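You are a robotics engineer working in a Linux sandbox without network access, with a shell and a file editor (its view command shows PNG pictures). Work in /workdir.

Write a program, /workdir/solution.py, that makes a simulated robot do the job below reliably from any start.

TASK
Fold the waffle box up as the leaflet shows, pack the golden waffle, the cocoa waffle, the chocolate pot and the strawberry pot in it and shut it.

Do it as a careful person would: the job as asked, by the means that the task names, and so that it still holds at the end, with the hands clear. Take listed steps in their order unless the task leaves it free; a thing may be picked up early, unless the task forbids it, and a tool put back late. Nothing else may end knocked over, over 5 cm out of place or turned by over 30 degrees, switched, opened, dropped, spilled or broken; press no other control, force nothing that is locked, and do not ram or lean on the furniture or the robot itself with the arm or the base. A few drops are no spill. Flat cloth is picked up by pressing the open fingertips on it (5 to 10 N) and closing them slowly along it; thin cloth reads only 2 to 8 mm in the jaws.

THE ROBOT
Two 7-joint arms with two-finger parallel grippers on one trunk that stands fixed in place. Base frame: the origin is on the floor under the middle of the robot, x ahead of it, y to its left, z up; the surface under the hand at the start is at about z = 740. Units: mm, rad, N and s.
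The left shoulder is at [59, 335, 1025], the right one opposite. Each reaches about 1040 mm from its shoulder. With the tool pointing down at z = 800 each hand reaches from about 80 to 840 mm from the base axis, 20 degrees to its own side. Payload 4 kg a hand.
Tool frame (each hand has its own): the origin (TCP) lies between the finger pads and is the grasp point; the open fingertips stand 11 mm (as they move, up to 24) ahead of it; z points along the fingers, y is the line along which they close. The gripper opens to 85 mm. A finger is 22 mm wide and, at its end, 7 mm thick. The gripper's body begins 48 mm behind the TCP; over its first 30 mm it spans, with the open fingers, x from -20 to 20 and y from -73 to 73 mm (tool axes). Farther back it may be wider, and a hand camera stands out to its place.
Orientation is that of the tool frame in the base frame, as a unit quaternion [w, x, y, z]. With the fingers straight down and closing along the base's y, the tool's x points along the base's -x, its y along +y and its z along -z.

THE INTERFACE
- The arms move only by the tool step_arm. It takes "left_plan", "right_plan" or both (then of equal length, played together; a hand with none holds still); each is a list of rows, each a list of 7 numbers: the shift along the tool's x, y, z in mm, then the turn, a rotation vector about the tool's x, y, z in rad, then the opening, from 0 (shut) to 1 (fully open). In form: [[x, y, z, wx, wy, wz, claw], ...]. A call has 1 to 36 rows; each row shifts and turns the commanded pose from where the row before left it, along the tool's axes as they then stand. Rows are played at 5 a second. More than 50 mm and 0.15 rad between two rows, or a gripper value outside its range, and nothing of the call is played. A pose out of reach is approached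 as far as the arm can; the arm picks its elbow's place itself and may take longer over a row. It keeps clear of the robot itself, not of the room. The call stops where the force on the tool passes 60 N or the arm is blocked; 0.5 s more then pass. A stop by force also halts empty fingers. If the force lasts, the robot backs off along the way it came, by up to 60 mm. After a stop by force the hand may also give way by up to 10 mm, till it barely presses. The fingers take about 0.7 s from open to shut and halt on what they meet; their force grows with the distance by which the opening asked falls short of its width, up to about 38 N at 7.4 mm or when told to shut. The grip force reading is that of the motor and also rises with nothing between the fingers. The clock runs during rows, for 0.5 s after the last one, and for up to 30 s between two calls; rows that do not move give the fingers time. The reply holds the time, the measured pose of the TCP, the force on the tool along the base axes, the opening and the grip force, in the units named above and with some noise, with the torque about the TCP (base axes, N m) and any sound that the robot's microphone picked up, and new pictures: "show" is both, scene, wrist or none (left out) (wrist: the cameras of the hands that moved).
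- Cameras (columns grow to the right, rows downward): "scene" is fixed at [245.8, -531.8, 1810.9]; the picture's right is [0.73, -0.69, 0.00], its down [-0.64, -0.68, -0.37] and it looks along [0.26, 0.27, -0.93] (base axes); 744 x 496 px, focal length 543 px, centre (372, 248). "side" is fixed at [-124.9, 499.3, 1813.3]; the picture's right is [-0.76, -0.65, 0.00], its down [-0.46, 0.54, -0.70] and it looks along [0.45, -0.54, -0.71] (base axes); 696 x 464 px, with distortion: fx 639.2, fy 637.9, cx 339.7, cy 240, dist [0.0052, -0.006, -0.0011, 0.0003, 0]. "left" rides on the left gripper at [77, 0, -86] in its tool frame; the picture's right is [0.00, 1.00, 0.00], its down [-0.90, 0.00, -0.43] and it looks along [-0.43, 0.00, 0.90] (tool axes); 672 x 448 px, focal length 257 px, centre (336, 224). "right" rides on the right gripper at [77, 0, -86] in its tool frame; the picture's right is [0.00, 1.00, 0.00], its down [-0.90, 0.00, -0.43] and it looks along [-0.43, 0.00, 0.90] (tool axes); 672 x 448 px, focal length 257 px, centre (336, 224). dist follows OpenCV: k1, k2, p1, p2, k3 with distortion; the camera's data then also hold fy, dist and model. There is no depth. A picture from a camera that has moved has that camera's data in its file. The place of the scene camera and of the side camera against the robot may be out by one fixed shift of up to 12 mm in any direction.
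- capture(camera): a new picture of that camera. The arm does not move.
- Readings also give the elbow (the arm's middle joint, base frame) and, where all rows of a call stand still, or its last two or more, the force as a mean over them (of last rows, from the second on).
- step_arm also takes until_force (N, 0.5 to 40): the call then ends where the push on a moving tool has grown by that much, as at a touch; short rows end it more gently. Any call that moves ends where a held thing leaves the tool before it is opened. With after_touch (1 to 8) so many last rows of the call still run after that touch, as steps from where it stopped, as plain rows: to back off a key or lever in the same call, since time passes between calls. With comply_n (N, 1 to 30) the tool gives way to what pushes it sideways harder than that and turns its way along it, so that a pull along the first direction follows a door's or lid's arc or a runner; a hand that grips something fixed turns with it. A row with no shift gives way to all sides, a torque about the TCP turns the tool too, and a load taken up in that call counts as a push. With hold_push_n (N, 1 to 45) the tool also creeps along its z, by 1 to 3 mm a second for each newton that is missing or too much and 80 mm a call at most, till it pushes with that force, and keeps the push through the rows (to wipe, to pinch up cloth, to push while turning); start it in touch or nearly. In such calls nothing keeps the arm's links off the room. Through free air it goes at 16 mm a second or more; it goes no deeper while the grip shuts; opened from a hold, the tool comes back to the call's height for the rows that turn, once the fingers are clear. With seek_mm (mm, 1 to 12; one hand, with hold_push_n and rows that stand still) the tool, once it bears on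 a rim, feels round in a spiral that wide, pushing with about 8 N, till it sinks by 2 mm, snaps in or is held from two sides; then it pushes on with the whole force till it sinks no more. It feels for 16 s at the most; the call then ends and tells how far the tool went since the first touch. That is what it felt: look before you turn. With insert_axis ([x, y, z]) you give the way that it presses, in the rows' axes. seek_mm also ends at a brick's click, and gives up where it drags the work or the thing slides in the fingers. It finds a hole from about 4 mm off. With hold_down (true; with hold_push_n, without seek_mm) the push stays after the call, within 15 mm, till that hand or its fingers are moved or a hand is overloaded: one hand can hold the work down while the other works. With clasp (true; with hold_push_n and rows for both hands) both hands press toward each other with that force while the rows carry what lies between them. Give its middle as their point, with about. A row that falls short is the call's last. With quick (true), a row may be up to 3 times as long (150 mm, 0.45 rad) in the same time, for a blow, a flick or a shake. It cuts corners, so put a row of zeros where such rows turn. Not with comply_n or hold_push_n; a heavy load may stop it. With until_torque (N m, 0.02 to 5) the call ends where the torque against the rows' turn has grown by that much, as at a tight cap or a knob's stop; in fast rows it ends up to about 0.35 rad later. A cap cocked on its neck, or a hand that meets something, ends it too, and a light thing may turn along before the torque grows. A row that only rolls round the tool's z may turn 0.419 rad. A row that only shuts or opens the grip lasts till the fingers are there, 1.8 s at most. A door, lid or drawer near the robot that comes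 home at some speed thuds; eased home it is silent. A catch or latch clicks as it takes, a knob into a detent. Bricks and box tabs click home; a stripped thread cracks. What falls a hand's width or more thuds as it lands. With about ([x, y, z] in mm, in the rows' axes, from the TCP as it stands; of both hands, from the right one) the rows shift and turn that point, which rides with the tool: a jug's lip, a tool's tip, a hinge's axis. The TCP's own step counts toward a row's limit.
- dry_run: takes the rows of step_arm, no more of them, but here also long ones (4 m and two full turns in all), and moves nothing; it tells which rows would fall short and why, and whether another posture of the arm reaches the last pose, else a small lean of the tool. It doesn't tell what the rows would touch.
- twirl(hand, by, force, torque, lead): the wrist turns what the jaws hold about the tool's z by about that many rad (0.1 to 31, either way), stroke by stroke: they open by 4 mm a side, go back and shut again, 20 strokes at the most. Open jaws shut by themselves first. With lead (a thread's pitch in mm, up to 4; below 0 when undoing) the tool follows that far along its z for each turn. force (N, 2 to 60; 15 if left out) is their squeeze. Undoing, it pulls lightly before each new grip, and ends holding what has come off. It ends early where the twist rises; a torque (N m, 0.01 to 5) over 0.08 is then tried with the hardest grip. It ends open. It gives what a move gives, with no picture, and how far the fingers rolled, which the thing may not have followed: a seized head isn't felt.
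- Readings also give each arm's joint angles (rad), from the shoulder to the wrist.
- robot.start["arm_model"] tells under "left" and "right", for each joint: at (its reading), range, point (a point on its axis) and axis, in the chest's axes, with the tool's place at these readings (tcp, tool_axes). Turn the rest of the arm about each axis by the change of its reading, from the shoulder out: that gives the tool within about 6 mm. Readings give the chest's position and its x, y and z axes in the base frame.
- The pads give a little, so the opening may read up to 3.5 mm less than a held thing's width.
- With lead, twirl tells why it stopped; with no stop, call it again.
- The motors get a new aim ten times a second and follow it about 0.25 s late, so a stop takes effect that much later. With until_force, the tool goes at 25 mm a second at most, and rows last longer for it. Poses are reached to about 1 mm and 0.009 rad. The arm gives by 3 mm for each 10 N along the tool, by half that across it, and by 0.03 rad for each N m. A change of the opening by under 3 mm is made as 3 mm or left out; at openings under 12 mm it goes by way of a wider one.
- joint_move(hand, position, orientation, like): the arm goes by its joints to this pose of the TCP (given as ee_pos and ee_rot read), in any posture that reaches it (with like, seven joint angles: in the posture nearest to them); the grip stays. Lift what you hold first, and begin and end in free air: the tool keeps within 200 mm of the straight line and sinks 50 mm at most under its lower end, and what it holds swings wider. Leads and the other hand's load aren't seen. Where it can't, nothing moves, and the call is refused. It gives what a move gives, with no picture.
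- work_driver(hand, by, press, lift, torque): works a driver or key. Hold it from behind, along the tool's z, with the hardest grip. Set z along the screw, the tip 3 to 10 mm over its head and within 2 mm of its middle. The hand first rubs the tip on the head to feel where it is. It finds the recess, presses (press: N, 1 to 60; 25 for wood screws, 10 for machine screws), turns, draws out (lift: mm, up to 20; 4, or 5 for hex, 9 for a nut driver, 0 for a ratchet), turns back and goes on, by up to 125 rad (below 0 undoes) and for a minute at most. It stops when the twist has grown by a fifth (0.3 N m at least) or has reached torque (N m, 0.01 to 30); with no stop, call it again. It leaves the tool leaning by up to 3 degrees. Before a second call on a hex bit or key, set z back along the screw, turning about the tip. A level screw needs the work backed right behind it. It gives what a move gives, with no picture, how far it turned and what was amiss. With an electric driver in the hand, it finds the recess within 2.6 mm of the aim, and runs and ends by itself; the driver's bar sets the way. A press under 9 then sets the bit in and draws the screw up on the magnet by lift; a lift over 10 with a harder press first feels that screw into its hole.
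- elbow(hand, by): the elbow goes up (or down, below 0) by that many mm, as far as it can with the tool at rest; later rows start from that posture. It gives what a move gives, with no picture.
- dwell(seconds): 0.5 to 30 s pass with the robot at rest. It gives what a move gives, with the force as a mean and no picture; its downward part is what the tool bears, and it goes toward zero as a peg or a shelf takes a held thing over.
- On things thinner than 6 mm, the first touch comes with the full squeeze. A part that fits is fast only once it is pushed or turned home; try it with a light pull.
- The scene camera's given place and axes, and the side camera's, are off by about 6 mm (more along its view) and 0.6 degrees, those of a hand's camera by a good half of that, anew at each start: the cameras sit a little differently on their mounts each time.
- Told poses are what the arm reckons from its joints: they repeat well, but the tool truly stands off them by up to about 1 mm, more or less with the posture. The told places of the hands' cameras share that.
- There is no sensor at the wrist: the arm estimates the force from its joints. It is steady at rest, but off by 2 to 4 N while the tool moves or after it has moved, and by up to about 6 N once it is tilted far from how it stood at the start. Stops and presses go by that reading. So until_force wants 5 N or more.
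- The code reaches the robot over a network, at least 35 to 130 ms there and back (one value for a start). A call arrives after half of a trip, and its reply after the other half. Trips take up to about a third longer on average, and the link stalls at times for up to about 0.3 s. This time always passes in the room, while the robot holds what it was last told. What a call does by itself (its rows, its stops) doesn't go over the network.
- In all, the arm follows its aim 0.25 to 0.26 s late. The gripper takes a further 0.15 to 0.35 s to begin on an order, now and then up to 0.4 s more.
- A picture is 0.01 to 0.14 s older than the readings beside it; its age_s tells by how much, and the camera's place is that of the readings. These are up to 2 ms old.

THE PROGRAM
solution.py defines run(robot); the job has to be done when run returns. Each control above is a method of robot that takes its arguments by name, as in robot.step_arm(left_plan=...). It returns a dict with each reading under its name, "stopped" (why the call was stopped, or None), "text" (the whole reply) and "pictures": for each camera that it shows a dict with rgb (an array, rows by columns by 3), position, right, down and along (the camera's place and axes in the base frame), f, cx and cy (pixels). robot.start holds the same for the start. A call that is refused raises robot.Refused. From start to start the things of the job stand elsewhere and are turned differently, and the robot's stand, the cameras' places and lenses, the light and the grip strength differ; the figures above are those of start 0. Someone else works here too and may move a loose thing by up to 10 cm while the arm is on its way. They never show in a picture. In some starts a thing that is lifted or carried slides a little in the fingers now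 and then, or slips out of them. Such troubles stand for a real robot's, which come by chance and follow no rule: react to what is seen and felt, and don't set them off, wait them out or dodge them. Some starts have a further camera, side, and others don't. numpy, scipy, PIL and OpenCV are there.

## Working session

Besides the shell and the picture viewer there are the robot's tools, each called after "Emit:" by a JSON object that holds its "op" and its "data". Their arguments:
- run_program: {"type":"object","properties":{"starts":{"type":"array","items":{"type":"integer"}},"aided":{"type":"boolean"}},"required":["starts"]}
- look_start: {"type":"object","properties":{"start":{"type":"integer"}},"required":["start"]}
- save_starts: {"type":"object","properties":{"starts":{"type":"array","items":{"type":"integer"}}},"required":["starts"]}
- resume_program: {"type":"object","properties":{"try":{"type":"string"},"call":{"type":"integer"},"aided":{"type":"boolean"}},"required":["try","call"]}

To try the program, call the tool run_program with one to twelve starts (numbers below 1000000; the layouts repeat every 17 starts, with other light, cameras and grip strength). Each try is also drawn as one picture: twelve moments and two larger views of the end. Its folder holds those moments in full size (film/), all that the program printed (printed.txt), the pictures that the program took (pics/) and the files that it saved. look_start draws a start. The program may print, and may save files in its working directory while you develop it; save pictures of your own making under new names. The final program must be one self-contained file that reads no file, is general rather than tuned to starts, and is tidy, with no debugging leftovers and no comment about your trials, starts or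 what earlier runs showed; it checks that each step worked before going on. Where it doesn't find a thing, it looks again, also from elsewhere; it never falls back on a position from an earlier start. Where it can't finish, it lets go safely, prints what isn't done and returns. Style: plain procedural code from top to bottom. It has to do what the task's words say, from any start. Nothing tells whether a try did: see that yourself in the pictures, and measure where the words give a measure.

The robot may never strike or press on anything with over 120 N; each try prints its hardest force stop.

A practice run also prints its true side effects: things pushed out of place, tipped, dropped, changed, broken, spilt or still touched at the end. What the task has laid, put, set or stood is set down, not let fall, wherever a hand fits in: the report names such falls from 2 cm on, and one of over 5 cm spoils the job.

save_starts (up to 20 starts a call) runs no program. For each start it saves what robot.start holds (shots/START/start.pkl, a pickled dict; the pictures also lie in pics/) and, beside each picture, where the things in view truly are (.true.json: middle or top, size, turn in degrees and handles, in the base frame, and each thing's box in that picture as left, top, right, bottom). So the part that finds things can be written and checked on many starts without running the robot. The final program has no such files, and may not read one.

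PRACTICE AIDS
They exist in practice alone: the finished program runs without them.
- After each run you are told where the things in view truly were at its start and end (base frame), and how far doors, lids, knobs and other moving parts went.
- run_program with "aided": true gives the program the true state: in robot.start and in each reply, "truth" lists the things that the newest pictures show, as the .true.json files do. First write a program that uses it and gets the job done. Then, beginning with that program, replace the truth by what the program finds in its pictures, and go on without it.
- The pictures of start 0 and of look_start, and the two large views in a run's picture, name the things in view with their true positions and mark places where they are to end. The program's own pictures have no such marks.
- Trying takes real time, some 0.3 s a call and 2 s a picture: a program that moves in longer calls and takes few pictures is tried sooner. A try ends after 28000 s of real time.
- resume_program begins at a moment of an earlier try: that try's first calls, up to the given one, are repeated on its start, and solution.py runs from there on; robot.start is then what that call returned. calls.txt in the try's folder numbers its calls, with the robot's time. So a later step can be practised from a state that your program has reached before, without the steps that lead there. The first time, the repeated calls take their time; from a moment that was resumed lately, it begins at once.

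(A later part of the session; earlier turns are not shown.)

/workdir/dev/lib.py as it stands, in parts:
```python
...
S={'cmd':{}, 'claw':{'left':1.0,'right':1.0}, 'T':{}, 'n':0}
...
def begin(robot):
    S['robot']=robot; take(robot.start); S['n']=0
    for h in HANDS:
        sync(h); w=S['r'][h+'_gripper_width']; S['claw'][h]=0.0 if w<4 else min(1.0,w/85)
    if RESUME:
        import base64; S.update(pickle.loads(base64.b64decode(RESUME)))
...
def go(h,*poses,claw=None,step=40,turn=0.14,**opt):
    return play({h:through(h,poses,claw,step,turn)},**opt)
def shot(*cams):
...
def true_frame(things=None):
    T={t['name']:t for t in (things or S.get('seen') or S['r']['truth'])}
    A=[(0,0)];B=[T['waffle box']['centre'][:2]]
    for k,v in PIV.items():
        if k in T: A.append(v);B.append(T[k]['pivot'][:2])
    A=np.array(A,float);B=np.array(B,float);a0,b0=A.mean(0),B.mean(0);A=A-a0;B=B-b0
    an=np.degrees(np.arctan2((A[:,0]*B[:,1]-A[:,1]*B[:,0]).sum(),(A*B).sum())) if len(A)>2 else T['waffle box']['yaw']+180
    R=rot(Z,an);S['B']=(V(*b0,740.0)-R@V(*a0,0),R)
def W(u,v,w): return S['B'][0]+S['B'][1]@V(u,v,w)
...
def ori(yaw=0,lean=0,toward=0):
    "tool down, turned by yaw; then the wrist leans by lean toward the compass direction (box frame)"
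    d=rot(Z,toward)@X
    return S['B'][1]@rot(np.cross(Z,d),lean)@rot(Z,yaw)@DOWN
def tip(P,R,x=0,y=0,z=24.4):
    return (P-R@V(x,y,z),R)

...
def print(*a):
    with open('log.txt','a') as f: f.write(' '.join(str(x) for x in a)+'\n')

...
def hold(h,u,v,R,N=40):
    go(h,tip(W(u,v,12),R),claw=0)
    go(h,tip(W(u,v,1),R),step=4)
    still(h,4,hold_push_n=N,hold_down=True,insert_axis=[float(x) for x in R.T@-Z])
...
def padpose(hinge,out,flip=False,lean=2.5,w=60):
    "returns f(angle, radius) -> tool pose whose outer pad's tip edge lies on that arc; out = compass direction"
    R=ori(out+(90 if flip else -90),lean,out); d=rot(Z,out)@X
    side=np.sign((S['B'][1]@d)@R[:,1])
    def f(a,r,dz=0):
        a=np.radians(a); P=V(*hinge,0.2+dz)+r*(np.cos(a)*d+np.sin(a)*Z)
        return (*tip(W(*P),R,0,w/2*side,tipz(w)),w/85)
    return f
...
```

Emit:
{"op": "resume_program", "data": {"try": "014_start12", "call": 9, "aided": true}}

```text
start 12: the program ran to its end; ended at 56 s after 41 calls; force stops 0; side effects: waffle box lid is still touched; picture: runs/015_start12/film.png
truly, at the start (base frame, mm): waffle box middle [427.0, -95.0, 741.0], turned 173.0 degrees; golden waffle middle [527.0, 274.0, 754.0], turned -84.0 degrees; waffle box inside top [427.0, -96.0, 742.0], turned 173.0 degrees; cocoa waffle middle [439.0, 272.0, 754.0], turned -93.0 degrees; chocolate pot middle [353.0, 312.0, 755.0], turned -89.0 degrees; strawberry pot middle [355.0, 228.0, 755.0], turned -89.0 degrees; waffle box right front ear middle [328.0, 38.0, 741.0], turned to -0.0 degrees (shut 90.0, open 0.0); waffle box front wall middle [442.0, 23.0, 741.0], turned to -0.0 degrees (shut 90.0, open 0.0); waffle box wall top middle [446.0, 53.0, 741.0], turned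 to -0.0 degrees (shut 90.0, open 0.0); waffle box inner wall middle [450.0, 81.0, 741.0], turned to -0.0 degrees (shut 90.0, open 0.0); waffle box right side middle [312.0, -80.0, 741.0], turned to -0.0 degrees (shut 90.0, open 0.0); order tray middle [442.0, 272.0, 746.0], turned -89.0 degrees; waffle box left front ear middle [557.0, 8.0, 741.0], turned to -0.0 degrees (shut 90.0, open 0.0); waffle box left side middle [542.0, -110.0, 741.0], turned to -0.0 degrees (shut 90.0, open 0.0); waffle box right back ear middle [298.0, -198.0, 741.0], turned to 0.0 degrees (shut 90.0, open 0.0); waffle box back wall middle [412.0, -213.0, 741.0], turned to -0.0 degrees (shut 90.0, open 0.0)
truly, at the end (base frame, mm): waffle box middle [429.0, -97.0, 741.0], turned 173.0 degrees; golden waffle middle [527.0, 274.0, 754.0], turned -84.0 degrees; waffle box inside top [429.0, -98.0, 742.0], turned 173.0 degrees; cocoa waffle middle [439.0, 272.0, 754.0], turned -93.0 degrees; chocolate pot middle [353.0, 312.0, 755.0], turned -89.0 degrees; strawberry pot middle [355.0, 228.0, 755.0], turned -89.0 degrees; waffle box left lid wing middle [504.0, -348.0, 741.0], turned to 0.3 degrees (shut 90.0, open 0.0); waffle box back wall middle [413.0, -215.0, 741.0], turned to -0.1 degrees (shut 90.0, open 0.0); waffle box lid middle [398.0, -330.0, 741.0], turned to 0.2 degrees (shut 90.0, open 0.0); waffle box right back ear middle [299.0, -200.0, 741.0], turned to 0.0 degrees (shut 90.0, open 0.0); waffle box left back ear middle [528.0, -230.0, 741.0], turned to -0.0 degrees (shut 90.0, open 0.0); waffle box right lid wing middle [292.0, -320.0, 741.0], turned to 0.5 degrees (shut 90.0, open 0.0); waffle box lid flap middle [384.0, -440.0, 741.0], turned to 0.1 degrees (shut 90.0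, open 0.0); waffle box right side middle [314.0, -82.0, 741.0], turned to 0.0 degrees (shut 90.0, open 0.0); waffle box left side middle [543.0, -112.0, 741.0], turned to -0.0 degrees (shut 90.0, open 0.0); waffle box leaflet middle [714.0, -386.0, 873.0], turned -104.0 degrees
truly, parts that move: waffle box right front ear turns from 90 (shut) to 0 (open) degrees: -0 at the start, -0 to -0 on the way, -0 at the end; waffle box front wall turns from 90 (shut) to 0 (open) degrees: -0 at the start, -0 to -0 on the way, -0 at the end; waffle box wall top turns from 90 (shut) to 0 (open) degrees: -0 at the start, -0 to -0 on the way, -0 at the end; waffle box inner wall turns from 90 (shut) to 0 (open) degrees: -0 at the start, -0 to -0 on the way, -0 at the end; waffle box right side turns from 90 (shut) to 0 (open) degrees: -0 at the start, -0 to -0 on the way, 0 at the end; waffle box left front ear turns from 90 (shut) to 0 (open) degrees: -0 at the start, -0 to -0 on the way, -0 at the end; waffle box left side turns from 90 (shut) to 0 (open) degrees: -0 at the start, -0 to -0 on the way, -0 at the end; waffle box right back ear turns from 90 (shut) to 0 (open) degrees: 0 at the start, 0 to 0 on the way, 0 at the end
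```

```bash
cd /workdir; ./lg | cut -c1-130 | sed 's/t=.*err/err/; s/box .* llw/llw/; s/ ls=.*//'
```

```text
runs/015_start12
-- 2.5 60 -1.3
#10 err=[ 1.5 -0.1  0.8] e=0.4 F=[1.2 0.5 4.6] w=60.9
#11 err=[ 1.9 -0.3  0.6] e=0.5 F=[ 2.2 -0.4  4. ] w=60.9
#12 err=[ 2.1 -0.4  0.7] e=0.5 F=[ 3.4 -0.8  3.9] w=60.9
#13 err=[ 1.3 -0.6  1.2] e=0.5 F=[ 2.  -0.2  4.7] w=60.9
#14 err=[ 2.7 -0.6  1.4] e=0.5 F=[ 2.4 -0.2  4.9] w=60.9
#15 err=[ 2.9 -0.6  2.1] e=0.7 F=[2.9 0.1 5.2] w=61.1
#16 err=[ 3.  -0.5  1.9] e=0.8 F=[3.8 0.4 5.9] w=61.1
#17 err=[ 0.4  0.1 -1.5] e=0.3 F=[ 1.1 -0.7  0.4] w=60.5
-- 1.2 85 -1.3
#18 err=[ 1.3 -0.9  0.9] e=0.3 F=[ 0.7 -0.6  3.5] w=85.3
#19 err=[ 1.6 -0.8  0.5] e=0.3 F=[ 1.  -0.3  3.9] w=85.7
#20 err=[ 2.  -0.8  0.7] e=0.3 F=[1.8 1.5 3.9] w=85.7
#21 err=[ 2.4 -0.7  0.7] e=0.3 F=[ 3.7 -0.3  3.6] w=85.7
#22 err=[ 2.6 -0.9  1.6] e=0.5 F=[3.9 0.8 6.2] w=85.7
#23 err=[ 2.7 -0.7  1.7] e=0.7 F=[3.3 0.1 5.1] w=85.7
#24 err=[ 3.  -0.3  1.8] e=0.7 F=[3.3 0.7 4.7] w=85.7
#25 err=[ 0.2  0.2 -0.8] e=0.2 F=[-0.8  0.3 -0.4] w=85.3
-- 4 40 -2.5
#26 err=[ 2.3 -0.1  2.1] e=0.6 F=[2.7 1.  4.6] w=40.3
#27 err=[ 3.3 -0.3  2.1] e=0.7 F=[2.6 0.8 4.4] w=40.3
#28 err=[ 3.2 -0.2  1.8] e=0.7 F=[3.8 1.4 5.6] w=40.3
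#29 err=[ 2.7 -0.3  2. ] e=0.7 F=[3.8 1.4 5.9] w=40.7
#30 err=[ 3.3 -0.5  2. ] e=0.7 F=[3.8 1.4 6.1] w=40.7
#31 err=[ 3.4 -0.5  3.2] e=0.9 F=[4.1 1.2 8.2] w=40.7
#32 err=[ 3.7 -0.5  3.4] e=0.9 F=[3.8 0.9 7.4] w=40.7
#33 err=[ 0.6  0.3 -0.6] e=0.2 F=[ 0.7 -0.   0.8] w=39.9
-- 1.2 85 -3
#34 err=[ 1.3 -0.1  2.3] e=0.4 F=[-0.3  0.3  7.3] w=85.7
#35 err=[ 2.7 -0.2  2.3] e=0.5 F=[1.4 1.2 5.9] w=85.7
#36 err=[ 2.5 -0.3  1.9] e=0.5 F=[2.7 0.1 5.3] w=86.1
#37 err=[ 3.  -0.5  2.2] e=0.5 F=[4.2 0.  5.2] w=86.1
#38 err=[ 4.4 -0.6  2.2] e=0.6 F=[ 7.6 -0.   4.1] w=86.1
#39 err=[ 5.8 -0.6  2.1] e=0.6 F=[10.   0.1  3.2] w=86.1
#40 err=[ 3.9 -0.5  3.2] e=0.9 F=[3.4 0.3 6.5] w=85.7
#41 err=[ 0.1 -0.2 -0.2] e=0.4 F=[-0.5  0.9  0. ] w=85.3
-- 8 40 -1.3
#42 err=[2.4 0.  1.5] e=0.2 F=[2.6 0.8 4.9] w=40.7
#43 err=[ 1.9 -0.6  1.4] e=0.2 F=[2.2 0.2 3.4] w=40.7
#44 err=[ 1.9 -0.4  1.6] e=0.1 F=[ 2.7 -0.9  2.9] w=40.7
#45 err=[ 1.6 -0.3  1.9] e=0.2 F=[ 2.7 -0.   4.5] w=40.7
#46 err=[ 2.7 -0.4  2.3] e=0.3 F=[3.5 0.8 5.7] w=41.2
#47 err=[ 3.1 -0.1  2.6] e=0.4 F=[ 3.6 -0.7  5. ] w=41.2
#48 err=[ 3.  -0.3  2.8] e=0.5 F=[ 4.4 -1.2  5.4] w=41.2
#49 err=[-0.1 -0.7 -0.5] e=0.2 F=[-1.   1.   0.5] w=40.3
#50 shot llw=0
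```

```bash
cd /workdir; cat >> dev/lib.py <<'EOF'
def unhold(h,z=120):
    p,R=S['cmd'][h]; go(h,(p+25*Z,R),(p+z*Z,R))
EOF
cat > dev/e1.py <<'EOF'
def trial(h,hinge,out,flip,L,side=False,sets=((4,40,-0.8),(1.5,85,-1.5)),dep=6.5):
    for lean,w,down in sets:
        print('--',hinge,lean,w,down)
        f=padpose(hinge,out,flip,lean,w)
        go(h,f(0,L+8,100)); go(h,f(0,L+8,15),f(0,L+6,2),f(0,L+5,down))
        go(h,f(0,L-dep,down),step=2.5)
        if side: go(h,*[f(0,L-dep,down+z) for z in (2,5,8,11)])
        else: go(h,*[f(a,L-dep,down) for a in (3,7,12,18)])
        shot(h); go(h,f(0,L+10,20),f(0,L+10,100))
def run(robot):
    begin(robot); true_frame()
    RL=ori(0,30,100)
    go('right',tip(W(100,-250,200),ori(-270)))
    go('left',tip(W(0,0,150),RL),claw=0); hold('left',0,0,RL)
    trial('right',(88.4,-20),0,True,53.2)
    trial('right',(0,-323),-90,False,46)
    unhold('left'); go('left',tip(W(0,250,150),ori(180)))
    RR=ori(-90,30,-90)
    go('right',tip(W(0,-20,150),RR),claw=0); hold('right',0,-20,RR)
    trial('left',(0,151),90,True,52)
EOF
./mk dev/lib.py dev/e1.py
```

```text
(no output)
```

Emit:
{"op": "run_program", "data": {"starts": [12], "aided": true}}

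```text
start 12: the program ran to its end; ended at 87 s after 48 calls; force stops 2, the hardest at 60 N; side effects: waffle box is still touched; picture: runs/016_start12/film.png
truly, at the start (base frame, mm): waffle box middle [427.0, -95.0, 741.0], turned 173.0 degrees; golden waffle middle [527.0, 274.0, 754.0], turned -84.0 degrees; waffle box inside top [427.0, -96.0, 742.0], turned 173.0 degrees; cocoa waffle middle [439.0, 272.0, 754.0], turned -93.0 degrees; chocolate pot middle [353.0, 312.0, 755.0], turned -89.0 degrees; strawberry pot middle [355.0, 228.0, 755.0], turned -89.0 degrees; waffle box right front ear middle [328.0, 38.0, 741.0], turned to -0.0 degrees (shut 90.0, open 0.0); waffle box front wall middle [442.0, 23.0, 741.0], turned to -0.0 degrees (shut 90.0, open 0.0); waffle box wall top middle [446.0, 53.0, 741.0], turned to -0.0 degrees (shut 90.0, open 0.0); waffle box inner wall middle [450.0, 81.0, 741.0], turned to -0.0 degrees (shut 90.0, open 0.0); waffle box right side middle [312.0, -80.0, 741.0], turned to -0.0 degrees (shut 90.0, open 0.0); order tray middle [442.0, 272.0, 746.0], turned -89.0 degrees; waffle box left front ear middle [557.0, 8.0, 741.0], turned to -0.0 degrees (shut 90.0, open 0.0); waffle box left side middle [542.0, -110.0, 741.0], turned to -0.0 degrees (shut 90.0, open 0.0); waffle box right back ear middle [298.0, -198.0, 741.0], turned to 0.0 degrees (shut 90.0, open 0.0); waffle box back wall middle [412.0, -213.0, 741.0], turned to -0.0 degrees (shut 90.0, open 0.0)
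truly, at the end (base frame, mm): waffle box middle [429.0, -68.0, 741.0], turned -180.0 degrees; golden waffle middle [527.0, 274.0, 754.0], turned -84.0 degrees; waffle box inside top [429.0, -69.0, 742.0], turned -180.0 degrees; cocoa waffle middle [439.0, 272.0, 754.0], turned -93.0 degrees; chocolate pot middle [353.0, 312.0, 755.0], turned -89.0 degrees; strawberry pot middle [355.0, 228.0, 755.0], turned -89.0 degrees; waffle box back wall middle [429.0, -187.0, 741.0], turned to 0.0 degrees (shut 90.0, open 0.0); waffle box wall top middle [429.0, 81.0, 741.0], turned to 0.6 degrees (shut 90.0, open 0.0); waffle box front wall middle [429.0, 51.0, 741.0], turned to 0.0 degrees (shut 90.0, open 0.0); waffle box inner wall middle [429.0, 110.0, 741.0], turned to 0.0 degrees (shut 90.0, open 0.0); waffle box right back ear middle [314.0, -187.0, 741.0], turned to 0.1 degrees (shut 90.0, open 0.0); waffle box right side middle [313.0, -68.0, 741.0], turned to 0.3 degrees (shut 90.0, open 0.0); waffle box left back ear middle [544.0, -186.0, 741.0], turned to 0.1 degrees (shut 90.0, open 0.0); waffle box left side middle [545.0, -68.0, 741.0], turned to 0.1 degrees (shut 90.0, open 0.0); waffle box left front ear middle [544.0, 51.0, 741.0], turned to 0.0 degrees (shut 90.0, open 0.0); waffle box right front ear middle [314.0, 51.0, 741.0], turned to 0.1 degrees (shut 90.0, open 0.0)
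truly, parts that move: waffle box right front ear turns from 90 (shut) to 0 (open) degrees: -0 at the start, -0 to 0.1 on the way, 0.1 at the end; waffle box front wall turns from 90 (shut) to 0 (open) degrees: -0 at the start, -0 to -0 on the way, 0 at the end; waffle box wall top turns from 90 (shut) to 0 (open) degrees: -0 at the start, -0 to 1.2 on the way, 0.6 at the end; waffle box inner wall turns from 90 (shut) to 0 (open) degrees: -0 at the start, -0 to -0 on the way, 0 at the end; waffle box right side turns from 90 (shut) to 0 (open) degrees: -0 at the start, -0 to 0.3 on the way, 0.3 at the end; waffle box left front ear turns from 90 (shut) to 0 (open) degrees: -0 at the start, -0 to -0 on the way, 0 at the end; waffle box left side turns from 90 (shut) to 0 (open) degrees: -0 at the start, -0 to 0.2 on the way, 0.1 at the end; waffle box right back ear turns from 90 (shut) to 0 (open) degrees: 0 at the start, 0 to 0.2 on the way, 0.1 at the end
```

```bash
cd /workdir; ./lg | sed 's/([lr] F=[^)]*)//; s/t=.*err/err/; s/box .* tilt//' | cut -c1-130 | awk '/^--/{k=0;print;next}{k++; if(k>=2&&k<=5)print}'
```

```text
#1 err=[ 0.5 -0.5 -1.1] e=0.2 F=[-0.   0.1  0.4] w=85.3
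#2 err=[ 0.5 -0.  -0.3] e=0.3 F=[-2.  -1.2  1.6] w=0.0 
#3 err=[0.5 0.1 0.1] e=0.3 F=[-1.5 -2.1  0.6] w=0.0 
#4 err=[ 0.7 -0.3  2.6] e=0.4 F=[-4.  -1.5  6.3] w=0.0 
-- (88.4, -20) 4 40 -0.8
#7 err=[ 0.7 -0.3  0.7] e=0.2 F=[-0.2 -0.1  3.7] w=40.3
#8 err=[ 2.3 -0.4  2.1] e=0.6 F=[ 3.7 -0.6  6.1] w=40.7
#9 err=[-0.   0.9 -1.1] e=0.2 F=[-0.4  0.5  0.4] w=40.3
#10 shot  0 bw=0 fw=0 iw=-0 lbe=0 lfe=0 ls=0 rbe=0 rfe=0 rs=0 wt=-0 
-- (88.4, -20) 1.5 85 -1.5
#13 err=[-0.1  0.6  0.8] e=0.2 F=[0.7 0.5 4.9] w=85.3
#14 err=[2.9 0.1 2. ] e=0.9 F=[3.6 0.4 5.6] w=85.3
#15 err=[-0.3  0.5 -1.2] e=0.1 F=[0.3 0.  0.5] w=84.8
#16 shot  0 bw=0 fw=0 iw=-0 lbe=0 lfe=0 ls=0 rbe=0 rfe=0 rs=0 wt=-0 
-- (0, -323) 4 40 -0.8
#19 err=[-0.1 -0.1  0.7] e=0.2 F=[-2.1  0.   6.4] w=39.9
#20 err=[ 1.  -5.6  0.3] e=0.9 F=[ 0.5 -8.4  4.7] w=41.2
#21 err=[ 1.1 -6.1 -1.4] e=0.8 F=[-1.1 -9.8  1.5] w=41.2
#22 shot  0 bw=0 fw=0 llw=-0 ls=0 l=-0 lf=13 rfe=0 rlw=0 rs=0 wt=-0 
-- (0, -323) 1.5 85 -1.5
#25 err=[ 0.1 -0.8  0.9] e=0.3 F=[-1.  -0.1  8.2] w=85.7
#26 err=[ 1.  -6.9  0.7] e=0.5 F=[ -1.7 -12.1   6. ] w=85.7
#27 err=[ 1.  -7.2 -1.5] e=0.6 F=[ -0.8 -12.2   0.8] w=85.7
#28 shot  0 bw=0 fw=0 llw=0 ls=0 l=-0 lf=13 rfe=0 rlw=0 rs=0 wt=-0 
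-- (0, 151) 4 40 -0.8
#37 err=[ -16.5 -139.1   -5.1] e=150.8 F=[-2.2 -1.9  6.2] w=42.4  STOP stopped in row 4 (left hand): the force on the tool passed 
#38 err=[ -9.8 -73.6  -3.5] e=92.2 F=[-3.5 -3.3  6.1] w=42.4  left hand out of reach, approached as far as the arm can: row 29 (ro
#39 err=[ -13.2 -112.2   -3.4] e=136.2 F=[-3.8 -2.8  4.9] w=42.4  left hand out of reach, approached as far as the arm can: row 2 
#40 err=[ -15.7 -102.7   -5.7] e=136.2 F=[-0.6 -2.3  2.9] w=40.3  stops so far: 1, the hardest at 60 N
-- (0, 151) 1.5 85 -1.5
#44 err=[-27.6 -84.8   5.7] e=135.7 F=[ 0.2 -3.6 13.6] w=82.7  STOP stopped in row 2 (left hand): the force on the tool passed its
#45 err=[ -6.9 -19.6   0.1] e=35.5 F=[-2.7 -5.3 11.4] w=84.8  left hand out of reach, approached as far as the arm can: row 25 (ro
#46 err=[ -9.6 -13.   -5.6] e=35.1 F=[-1.2 -1.5  0.3] w=85.3  stops so far: 2, the hardest at 60 N
#47 shot  0 bw=0 fw=-0 iw=0 lbe=0 lfe=0 ls=0 rbe=0 rfe=0 rs=0 wt=1 
```

```bash
cd /workdir; ls; ls dev runs; cat dev/lib.py; cat mk lg
```

```text
__pycache__
dev
frames.pkl
lg
mk
pics
runs
shots
solution.py
start0
tools.py
v
dev:
e1.py
e2.py
lib.py

runs:
002_start0
003_start12
004_start12
005_start12
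006_start12
007_start12
008_start12
009_start12
010_start12
011_start12
012_start12
013_start12
014_start12
015_start12
016_start12
import numpy as np, json, time, pickle
RESUME=None
from scipy.spatial.transform import Rotation as Rot
S={'cmd':{}, 'claw':{'left':1.0,'right':1.0}, 'T':{}, 'n':0}
HANDS=('left','right')
def rot(axis,deg):
    a=np.array(axis,float); return Rot.from_rotvec(a/np.linalg.norm(a)*np.radians(deg)).as_matrix()
X,Y,Z=np.eye(3)
def V(*a): return np.array(a,float)
def pose(h):
    r=S['r'];q=r[h+'_ee_rot']
    return np.array(r[h+'_ee_pos'],float), Rot.from_quat([q[1],q[2],q[3],q[0]]).as_matrix()
def sync(h): S['cmd'][h]=pose(h)
def take(r):
    S['r']=r; S['n']+=1
    for t in r.get('truth') or []: S['T'][t['name']]=t
    return r
def begin(robot):
    S['robot']=robot; take(robot.start); S['n']=0
    for h in HANDS:
        sync(h); w=S['r'][h+'_gripper_width']; S['claw'][h]=0.0 if w<4 else min(1.0,w/85)
    if RESUME:
        import base64; S.update(pickle.loads(base64.b64decode(RESUME)))
def save():
    with open('state.pkl','ab') as f: pickle.dump({k:v for k,v in S.items() if k not in ('robot','r')},f)
def split(h,R):
    ax=np.cross(-Z,R[:,2]); n=np.linalg.norm(ax)
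    tilt=ax/n*np.arctan2(n,-R[2,2]) if n>1e-9 else np.zeros(3)
    F=Rot.from_rotvec(-tilt).as_matrix()@R
    lo=np.radians(-320 if h=='right' else -40)
    return tilt,(np.arctan2(-F[1,0],-F[0,0])-lo)%(2*np.pi)+lo
def line(h,a,b,claw,step=40,turn=0.13):
    (p,R),(p1,R1)=a,b
    (t0,y0),(t1,y1)=split(h,R),split(h,R1)
    n=max(1,int(np.ceil(max(np.linalg.norm(p1-p)/step,(np.linalg.norm(t1-t0)+abs(y1-y0))/turn)-1e-6)))
    return [(p+(p1-p)*k,Rot.from_rotvec(t0+(t1-t0)*k).as_matrix()@rot(Z,np.degrees(y0+(y1-y0)*k))@DOWN,claw) for k in np.arange(1,n+1)/n]
def through(h,poses,claw=None,step=40,turn=0.14):
    claw=S['claw'][h] if claw is None else claw
    out=[];a=S['cmd'][h]
    for b in poses:
        out+=line(h,a,b[:2],b[2] if len(b)>2 else claw,step,turn);a=b[:2]
    return out
def torows(a,path):
    out=[];p,R=a
    for p1,R1,c in path:
        out.append([float(x) for x in (*(R.T@(p1-p)),*Rot.from_matrix(R.T@R1).as_rotvec(),c)]);p,R=p1,R1
    return out
def play(paths,**opt):
    n=max(len(p) for p in paths.values())
    paths={h:p+[p[-1]]*(n-len(p)) for h,p in paths.items()}
    for i in range(0,n,36):
        o=dict(opt)
        if i+36<n: o.pop('show',None)
        r=take(S['robot'].step_arm(**{h+'_plan':torows(S['cmd'][h],p[i:i+36]) for h,p in paths.items()},**o))
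        for h,p in paths.items():
            e=p[i:i+36][-1]; S['cmd'][h]=e[:2]; S['claw'][h]=e[2]
        log(paths)
        if r['stopped'] or 'hold_push_n' in opt:
            for h in (HANDS if r['stopped'] else paths):
                if h in paths or h not in S.get('held',()): sync(h)
        S['held']=[h for h in S.get('held',()) if h not in paths]+(list(paths) if opt.get('hold_down') else [])
        save()
        if r['stopped']: break
    return r
def log(hs):
    r=S['r'];s=f"#{S['n']} t={r['time']:.1f}"
    for h in HANDS:
        p,R=pose(h);c,Rc=S['cmd'][h]
        B=S.get('B',(V(0,0,0),np.eye(3)))
        if h in hs: s+=f" {h[0].upper()} p={np.round(B[1].T@(p-B[0]),1)} err={np.round(B[1].T@(p-c),1)} e={np.degrees(Rot.from_matrix(Rc.T@R).magnitude()):.1f} F={np.round(B[1].T@np.array(r[h+'_wrist_force']),1)} w={r[h+'_gripper_width']}"
        else: s+=f" ({h[0]} F={np.round(B[1].T@np.array(r[h+'_wrist_force']),0)})"
    if r['stopped']: s+=' STOP '+str(r['stopped'])[:90]
    ex=[l for l in r['text'].split('\n') if not l.startswith(('time:','left_','right_','chest','stopped in','left joints allow','right joints allow'))]
    print(s,*ex)
    with open('joints.jsonl','a') as f: f.write(json.dumps({k:v for k,v in r.items() if k.startswith(('left_','right_'))})+'\n')
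def go(h,*poses,claw=None,step=40,turn=0.14,**opt):
    return play({h:through(h,poses,claw,step,turn)},**opt)
def shot(*cams):
    seen={}
    for c in cams or ('scene',):
        r=S['robot'].capture(camera=c); S['n']+=1
        for t in r.get('truth') or []: S['T'][t['name']]=t
        for t in r.get('truth') or []: seen[t['name']]=t
    s=f"#{S['n']} shot "; S['seen']=list(seen.values())
    for n in sorted(seen):
        t=seen[n]
        if 'now' in t: s+=f"{''.join(w[0] for w in n[11:].split())}={t['now']:.0f} "
        elif n=='waffle box': s+=f"box {t['centre']} {t['yaw']} tilt {t['tilt']} "
    print(s); save()
def dwell(t):
    take(S['robot'].dwell(seconds=t)); save()
PIV={'waffle box back wall':(0,-92),'waffle box front wall':(0,92),'waffle box left side':(88.4,0),'waffle box right side':(-88.4,0)}
def true_frame(things=None):
    T={t['name']:t for t in (things or S.get('seen') or S['r']['truth'])}
    A=[(0,0)];B=[T['waffle box']['centre'][:2]]
    for k,v in PIV.items():
        if k in T: A.append(v);B.append(T[k]['pivot'][:2])
    A=np.array(A,float);B=np.array(B,float);a0,b0=A.mean(0),B.mean(0);A=A-a0;B=B-b0
    an=np.degrees(np.arctan2((A[:,0]*B[:,1]-A[:,1]*B[:,0]).sum(),(A*B).sum())) if len(A)>2 else T['waffle box']['yaw']+180
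    R=rot(Z,an);S['B']=(V(*b0,740.0)-R@V(*a0,0),R)
def W(u,v,w): return S['B'][0]+S['B'][1]@V(u,v,w)
DOWN=np.array([[-1,0,0],[0,1,0],[0,0,-1.]])
def ori(yaw=0,lean=0,toward=0):
    "tool down, turned by yaw; then the wrist leans by lean toward the compass direction (box frame)"
    d=rot(Z,toward)@X
    return S['B'][1]@rot(np.cross(Z,d),lean)@rot(Z,yaw)@DOWN
def tip(P,R,x=0,y=0,z=24.4):
    return (P-R@V(x,y,z),R)

def still(h,n=3,**opt): return play({h:[(*S['cmd'][h],S['claw'][h])]*n},**opt)
def print(*a):
    with open('log.txt','a') as f: f.write(' '.join(str(x) for x in a)+'\n')

def press(h,N=25):
    r=still(h,4,hold_push_n=N,hold_down=True); return r
np.set_printoptions(suppress=True)
def hold(h,u,v,R,N=40):
    go(h,tip(W(u,v,12),R),claw=0)
    go(h,tip(W(u,v,1),R),step=4)
    still(h,4,hold_push_n=N,hold_down=True,insert_axis=[float(x) for x in R.T@-Z])
def tipz(w): return -32.8+np.sqrt(57.5**2-(w/2-5.7)**2)
def padpose(hinge,out,flip=False,lean=2.5,w=60):
    "returns f(angle, radius) -> tool pose whose outer pad's tip edge lies on that arc; out = compass direction"
    R=ori(out+(90 if flip else -90),lean,out); d=rot(Z,out)@X
    side=np.sign((S['B'][1]@d)@R[:,1])
    def f(a,r,dz=0):
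        a=np.radians(a); P=V(*hinge,0.2+dz)+r*(np.cos(a)*d+np.sin(a)*Z)
        return (*tip(W(*P),R,0,w/2*side,tipz(w)),w/85)
    return f
def edge_lift(h,f,L,dep=6,down=-1.3):
    go(h,f(0,L+8,15),f(0,L+6,2),f(0,L+5,down))
    go(h,f(0,L-dep,down),step=2.5)
    go(h,*[f(a,L-dep,down*(a<10)) for a in (3,7,12,18,24,30,36)],f(43,L-dep-2),f(50,L-dep-4))
def unhold(h,z=120):
    p,R=S['cmd'][h]; go(h,(p+25*Z,R),(p+z*Z,R))
#!/usr/bin/env python3
import sys,pickle,base64,glob,os,py_compile
os.chdir('/workdir')
a=sys.argv[1:];res=None
if '-r' in a:
    i=a.index('-r');res=(a[i+1],int(a[i+2]));a=a[:i]
s='\n'.join(open(f).read() for f in a)
if res:
    d=glob.glob(f'runs/{res[0]}*')[0]
    f=open(glob.glob(d+'/**/state.pkl',recursive=True)[0],'rb');st=None
    while True:
        try: x=pickle.load(f)
        except EOFError: break
        if x['n']<=res[1]: st=x
    print(d,'state at',st['n']);st['n']=res[1]
    s=s.replace('RESUME=None','RESUME='+repr(base64.b64encode(pickle.dumps(st)).decode()))
open('solution.py','w').write(s);py_compile.compile('solution.py',doraise=True)
#!/bin/bash
cd /workdir; d=$(ls -d runs/* | tail -1); echo $d; cat $(find $d -name log.txt)
```

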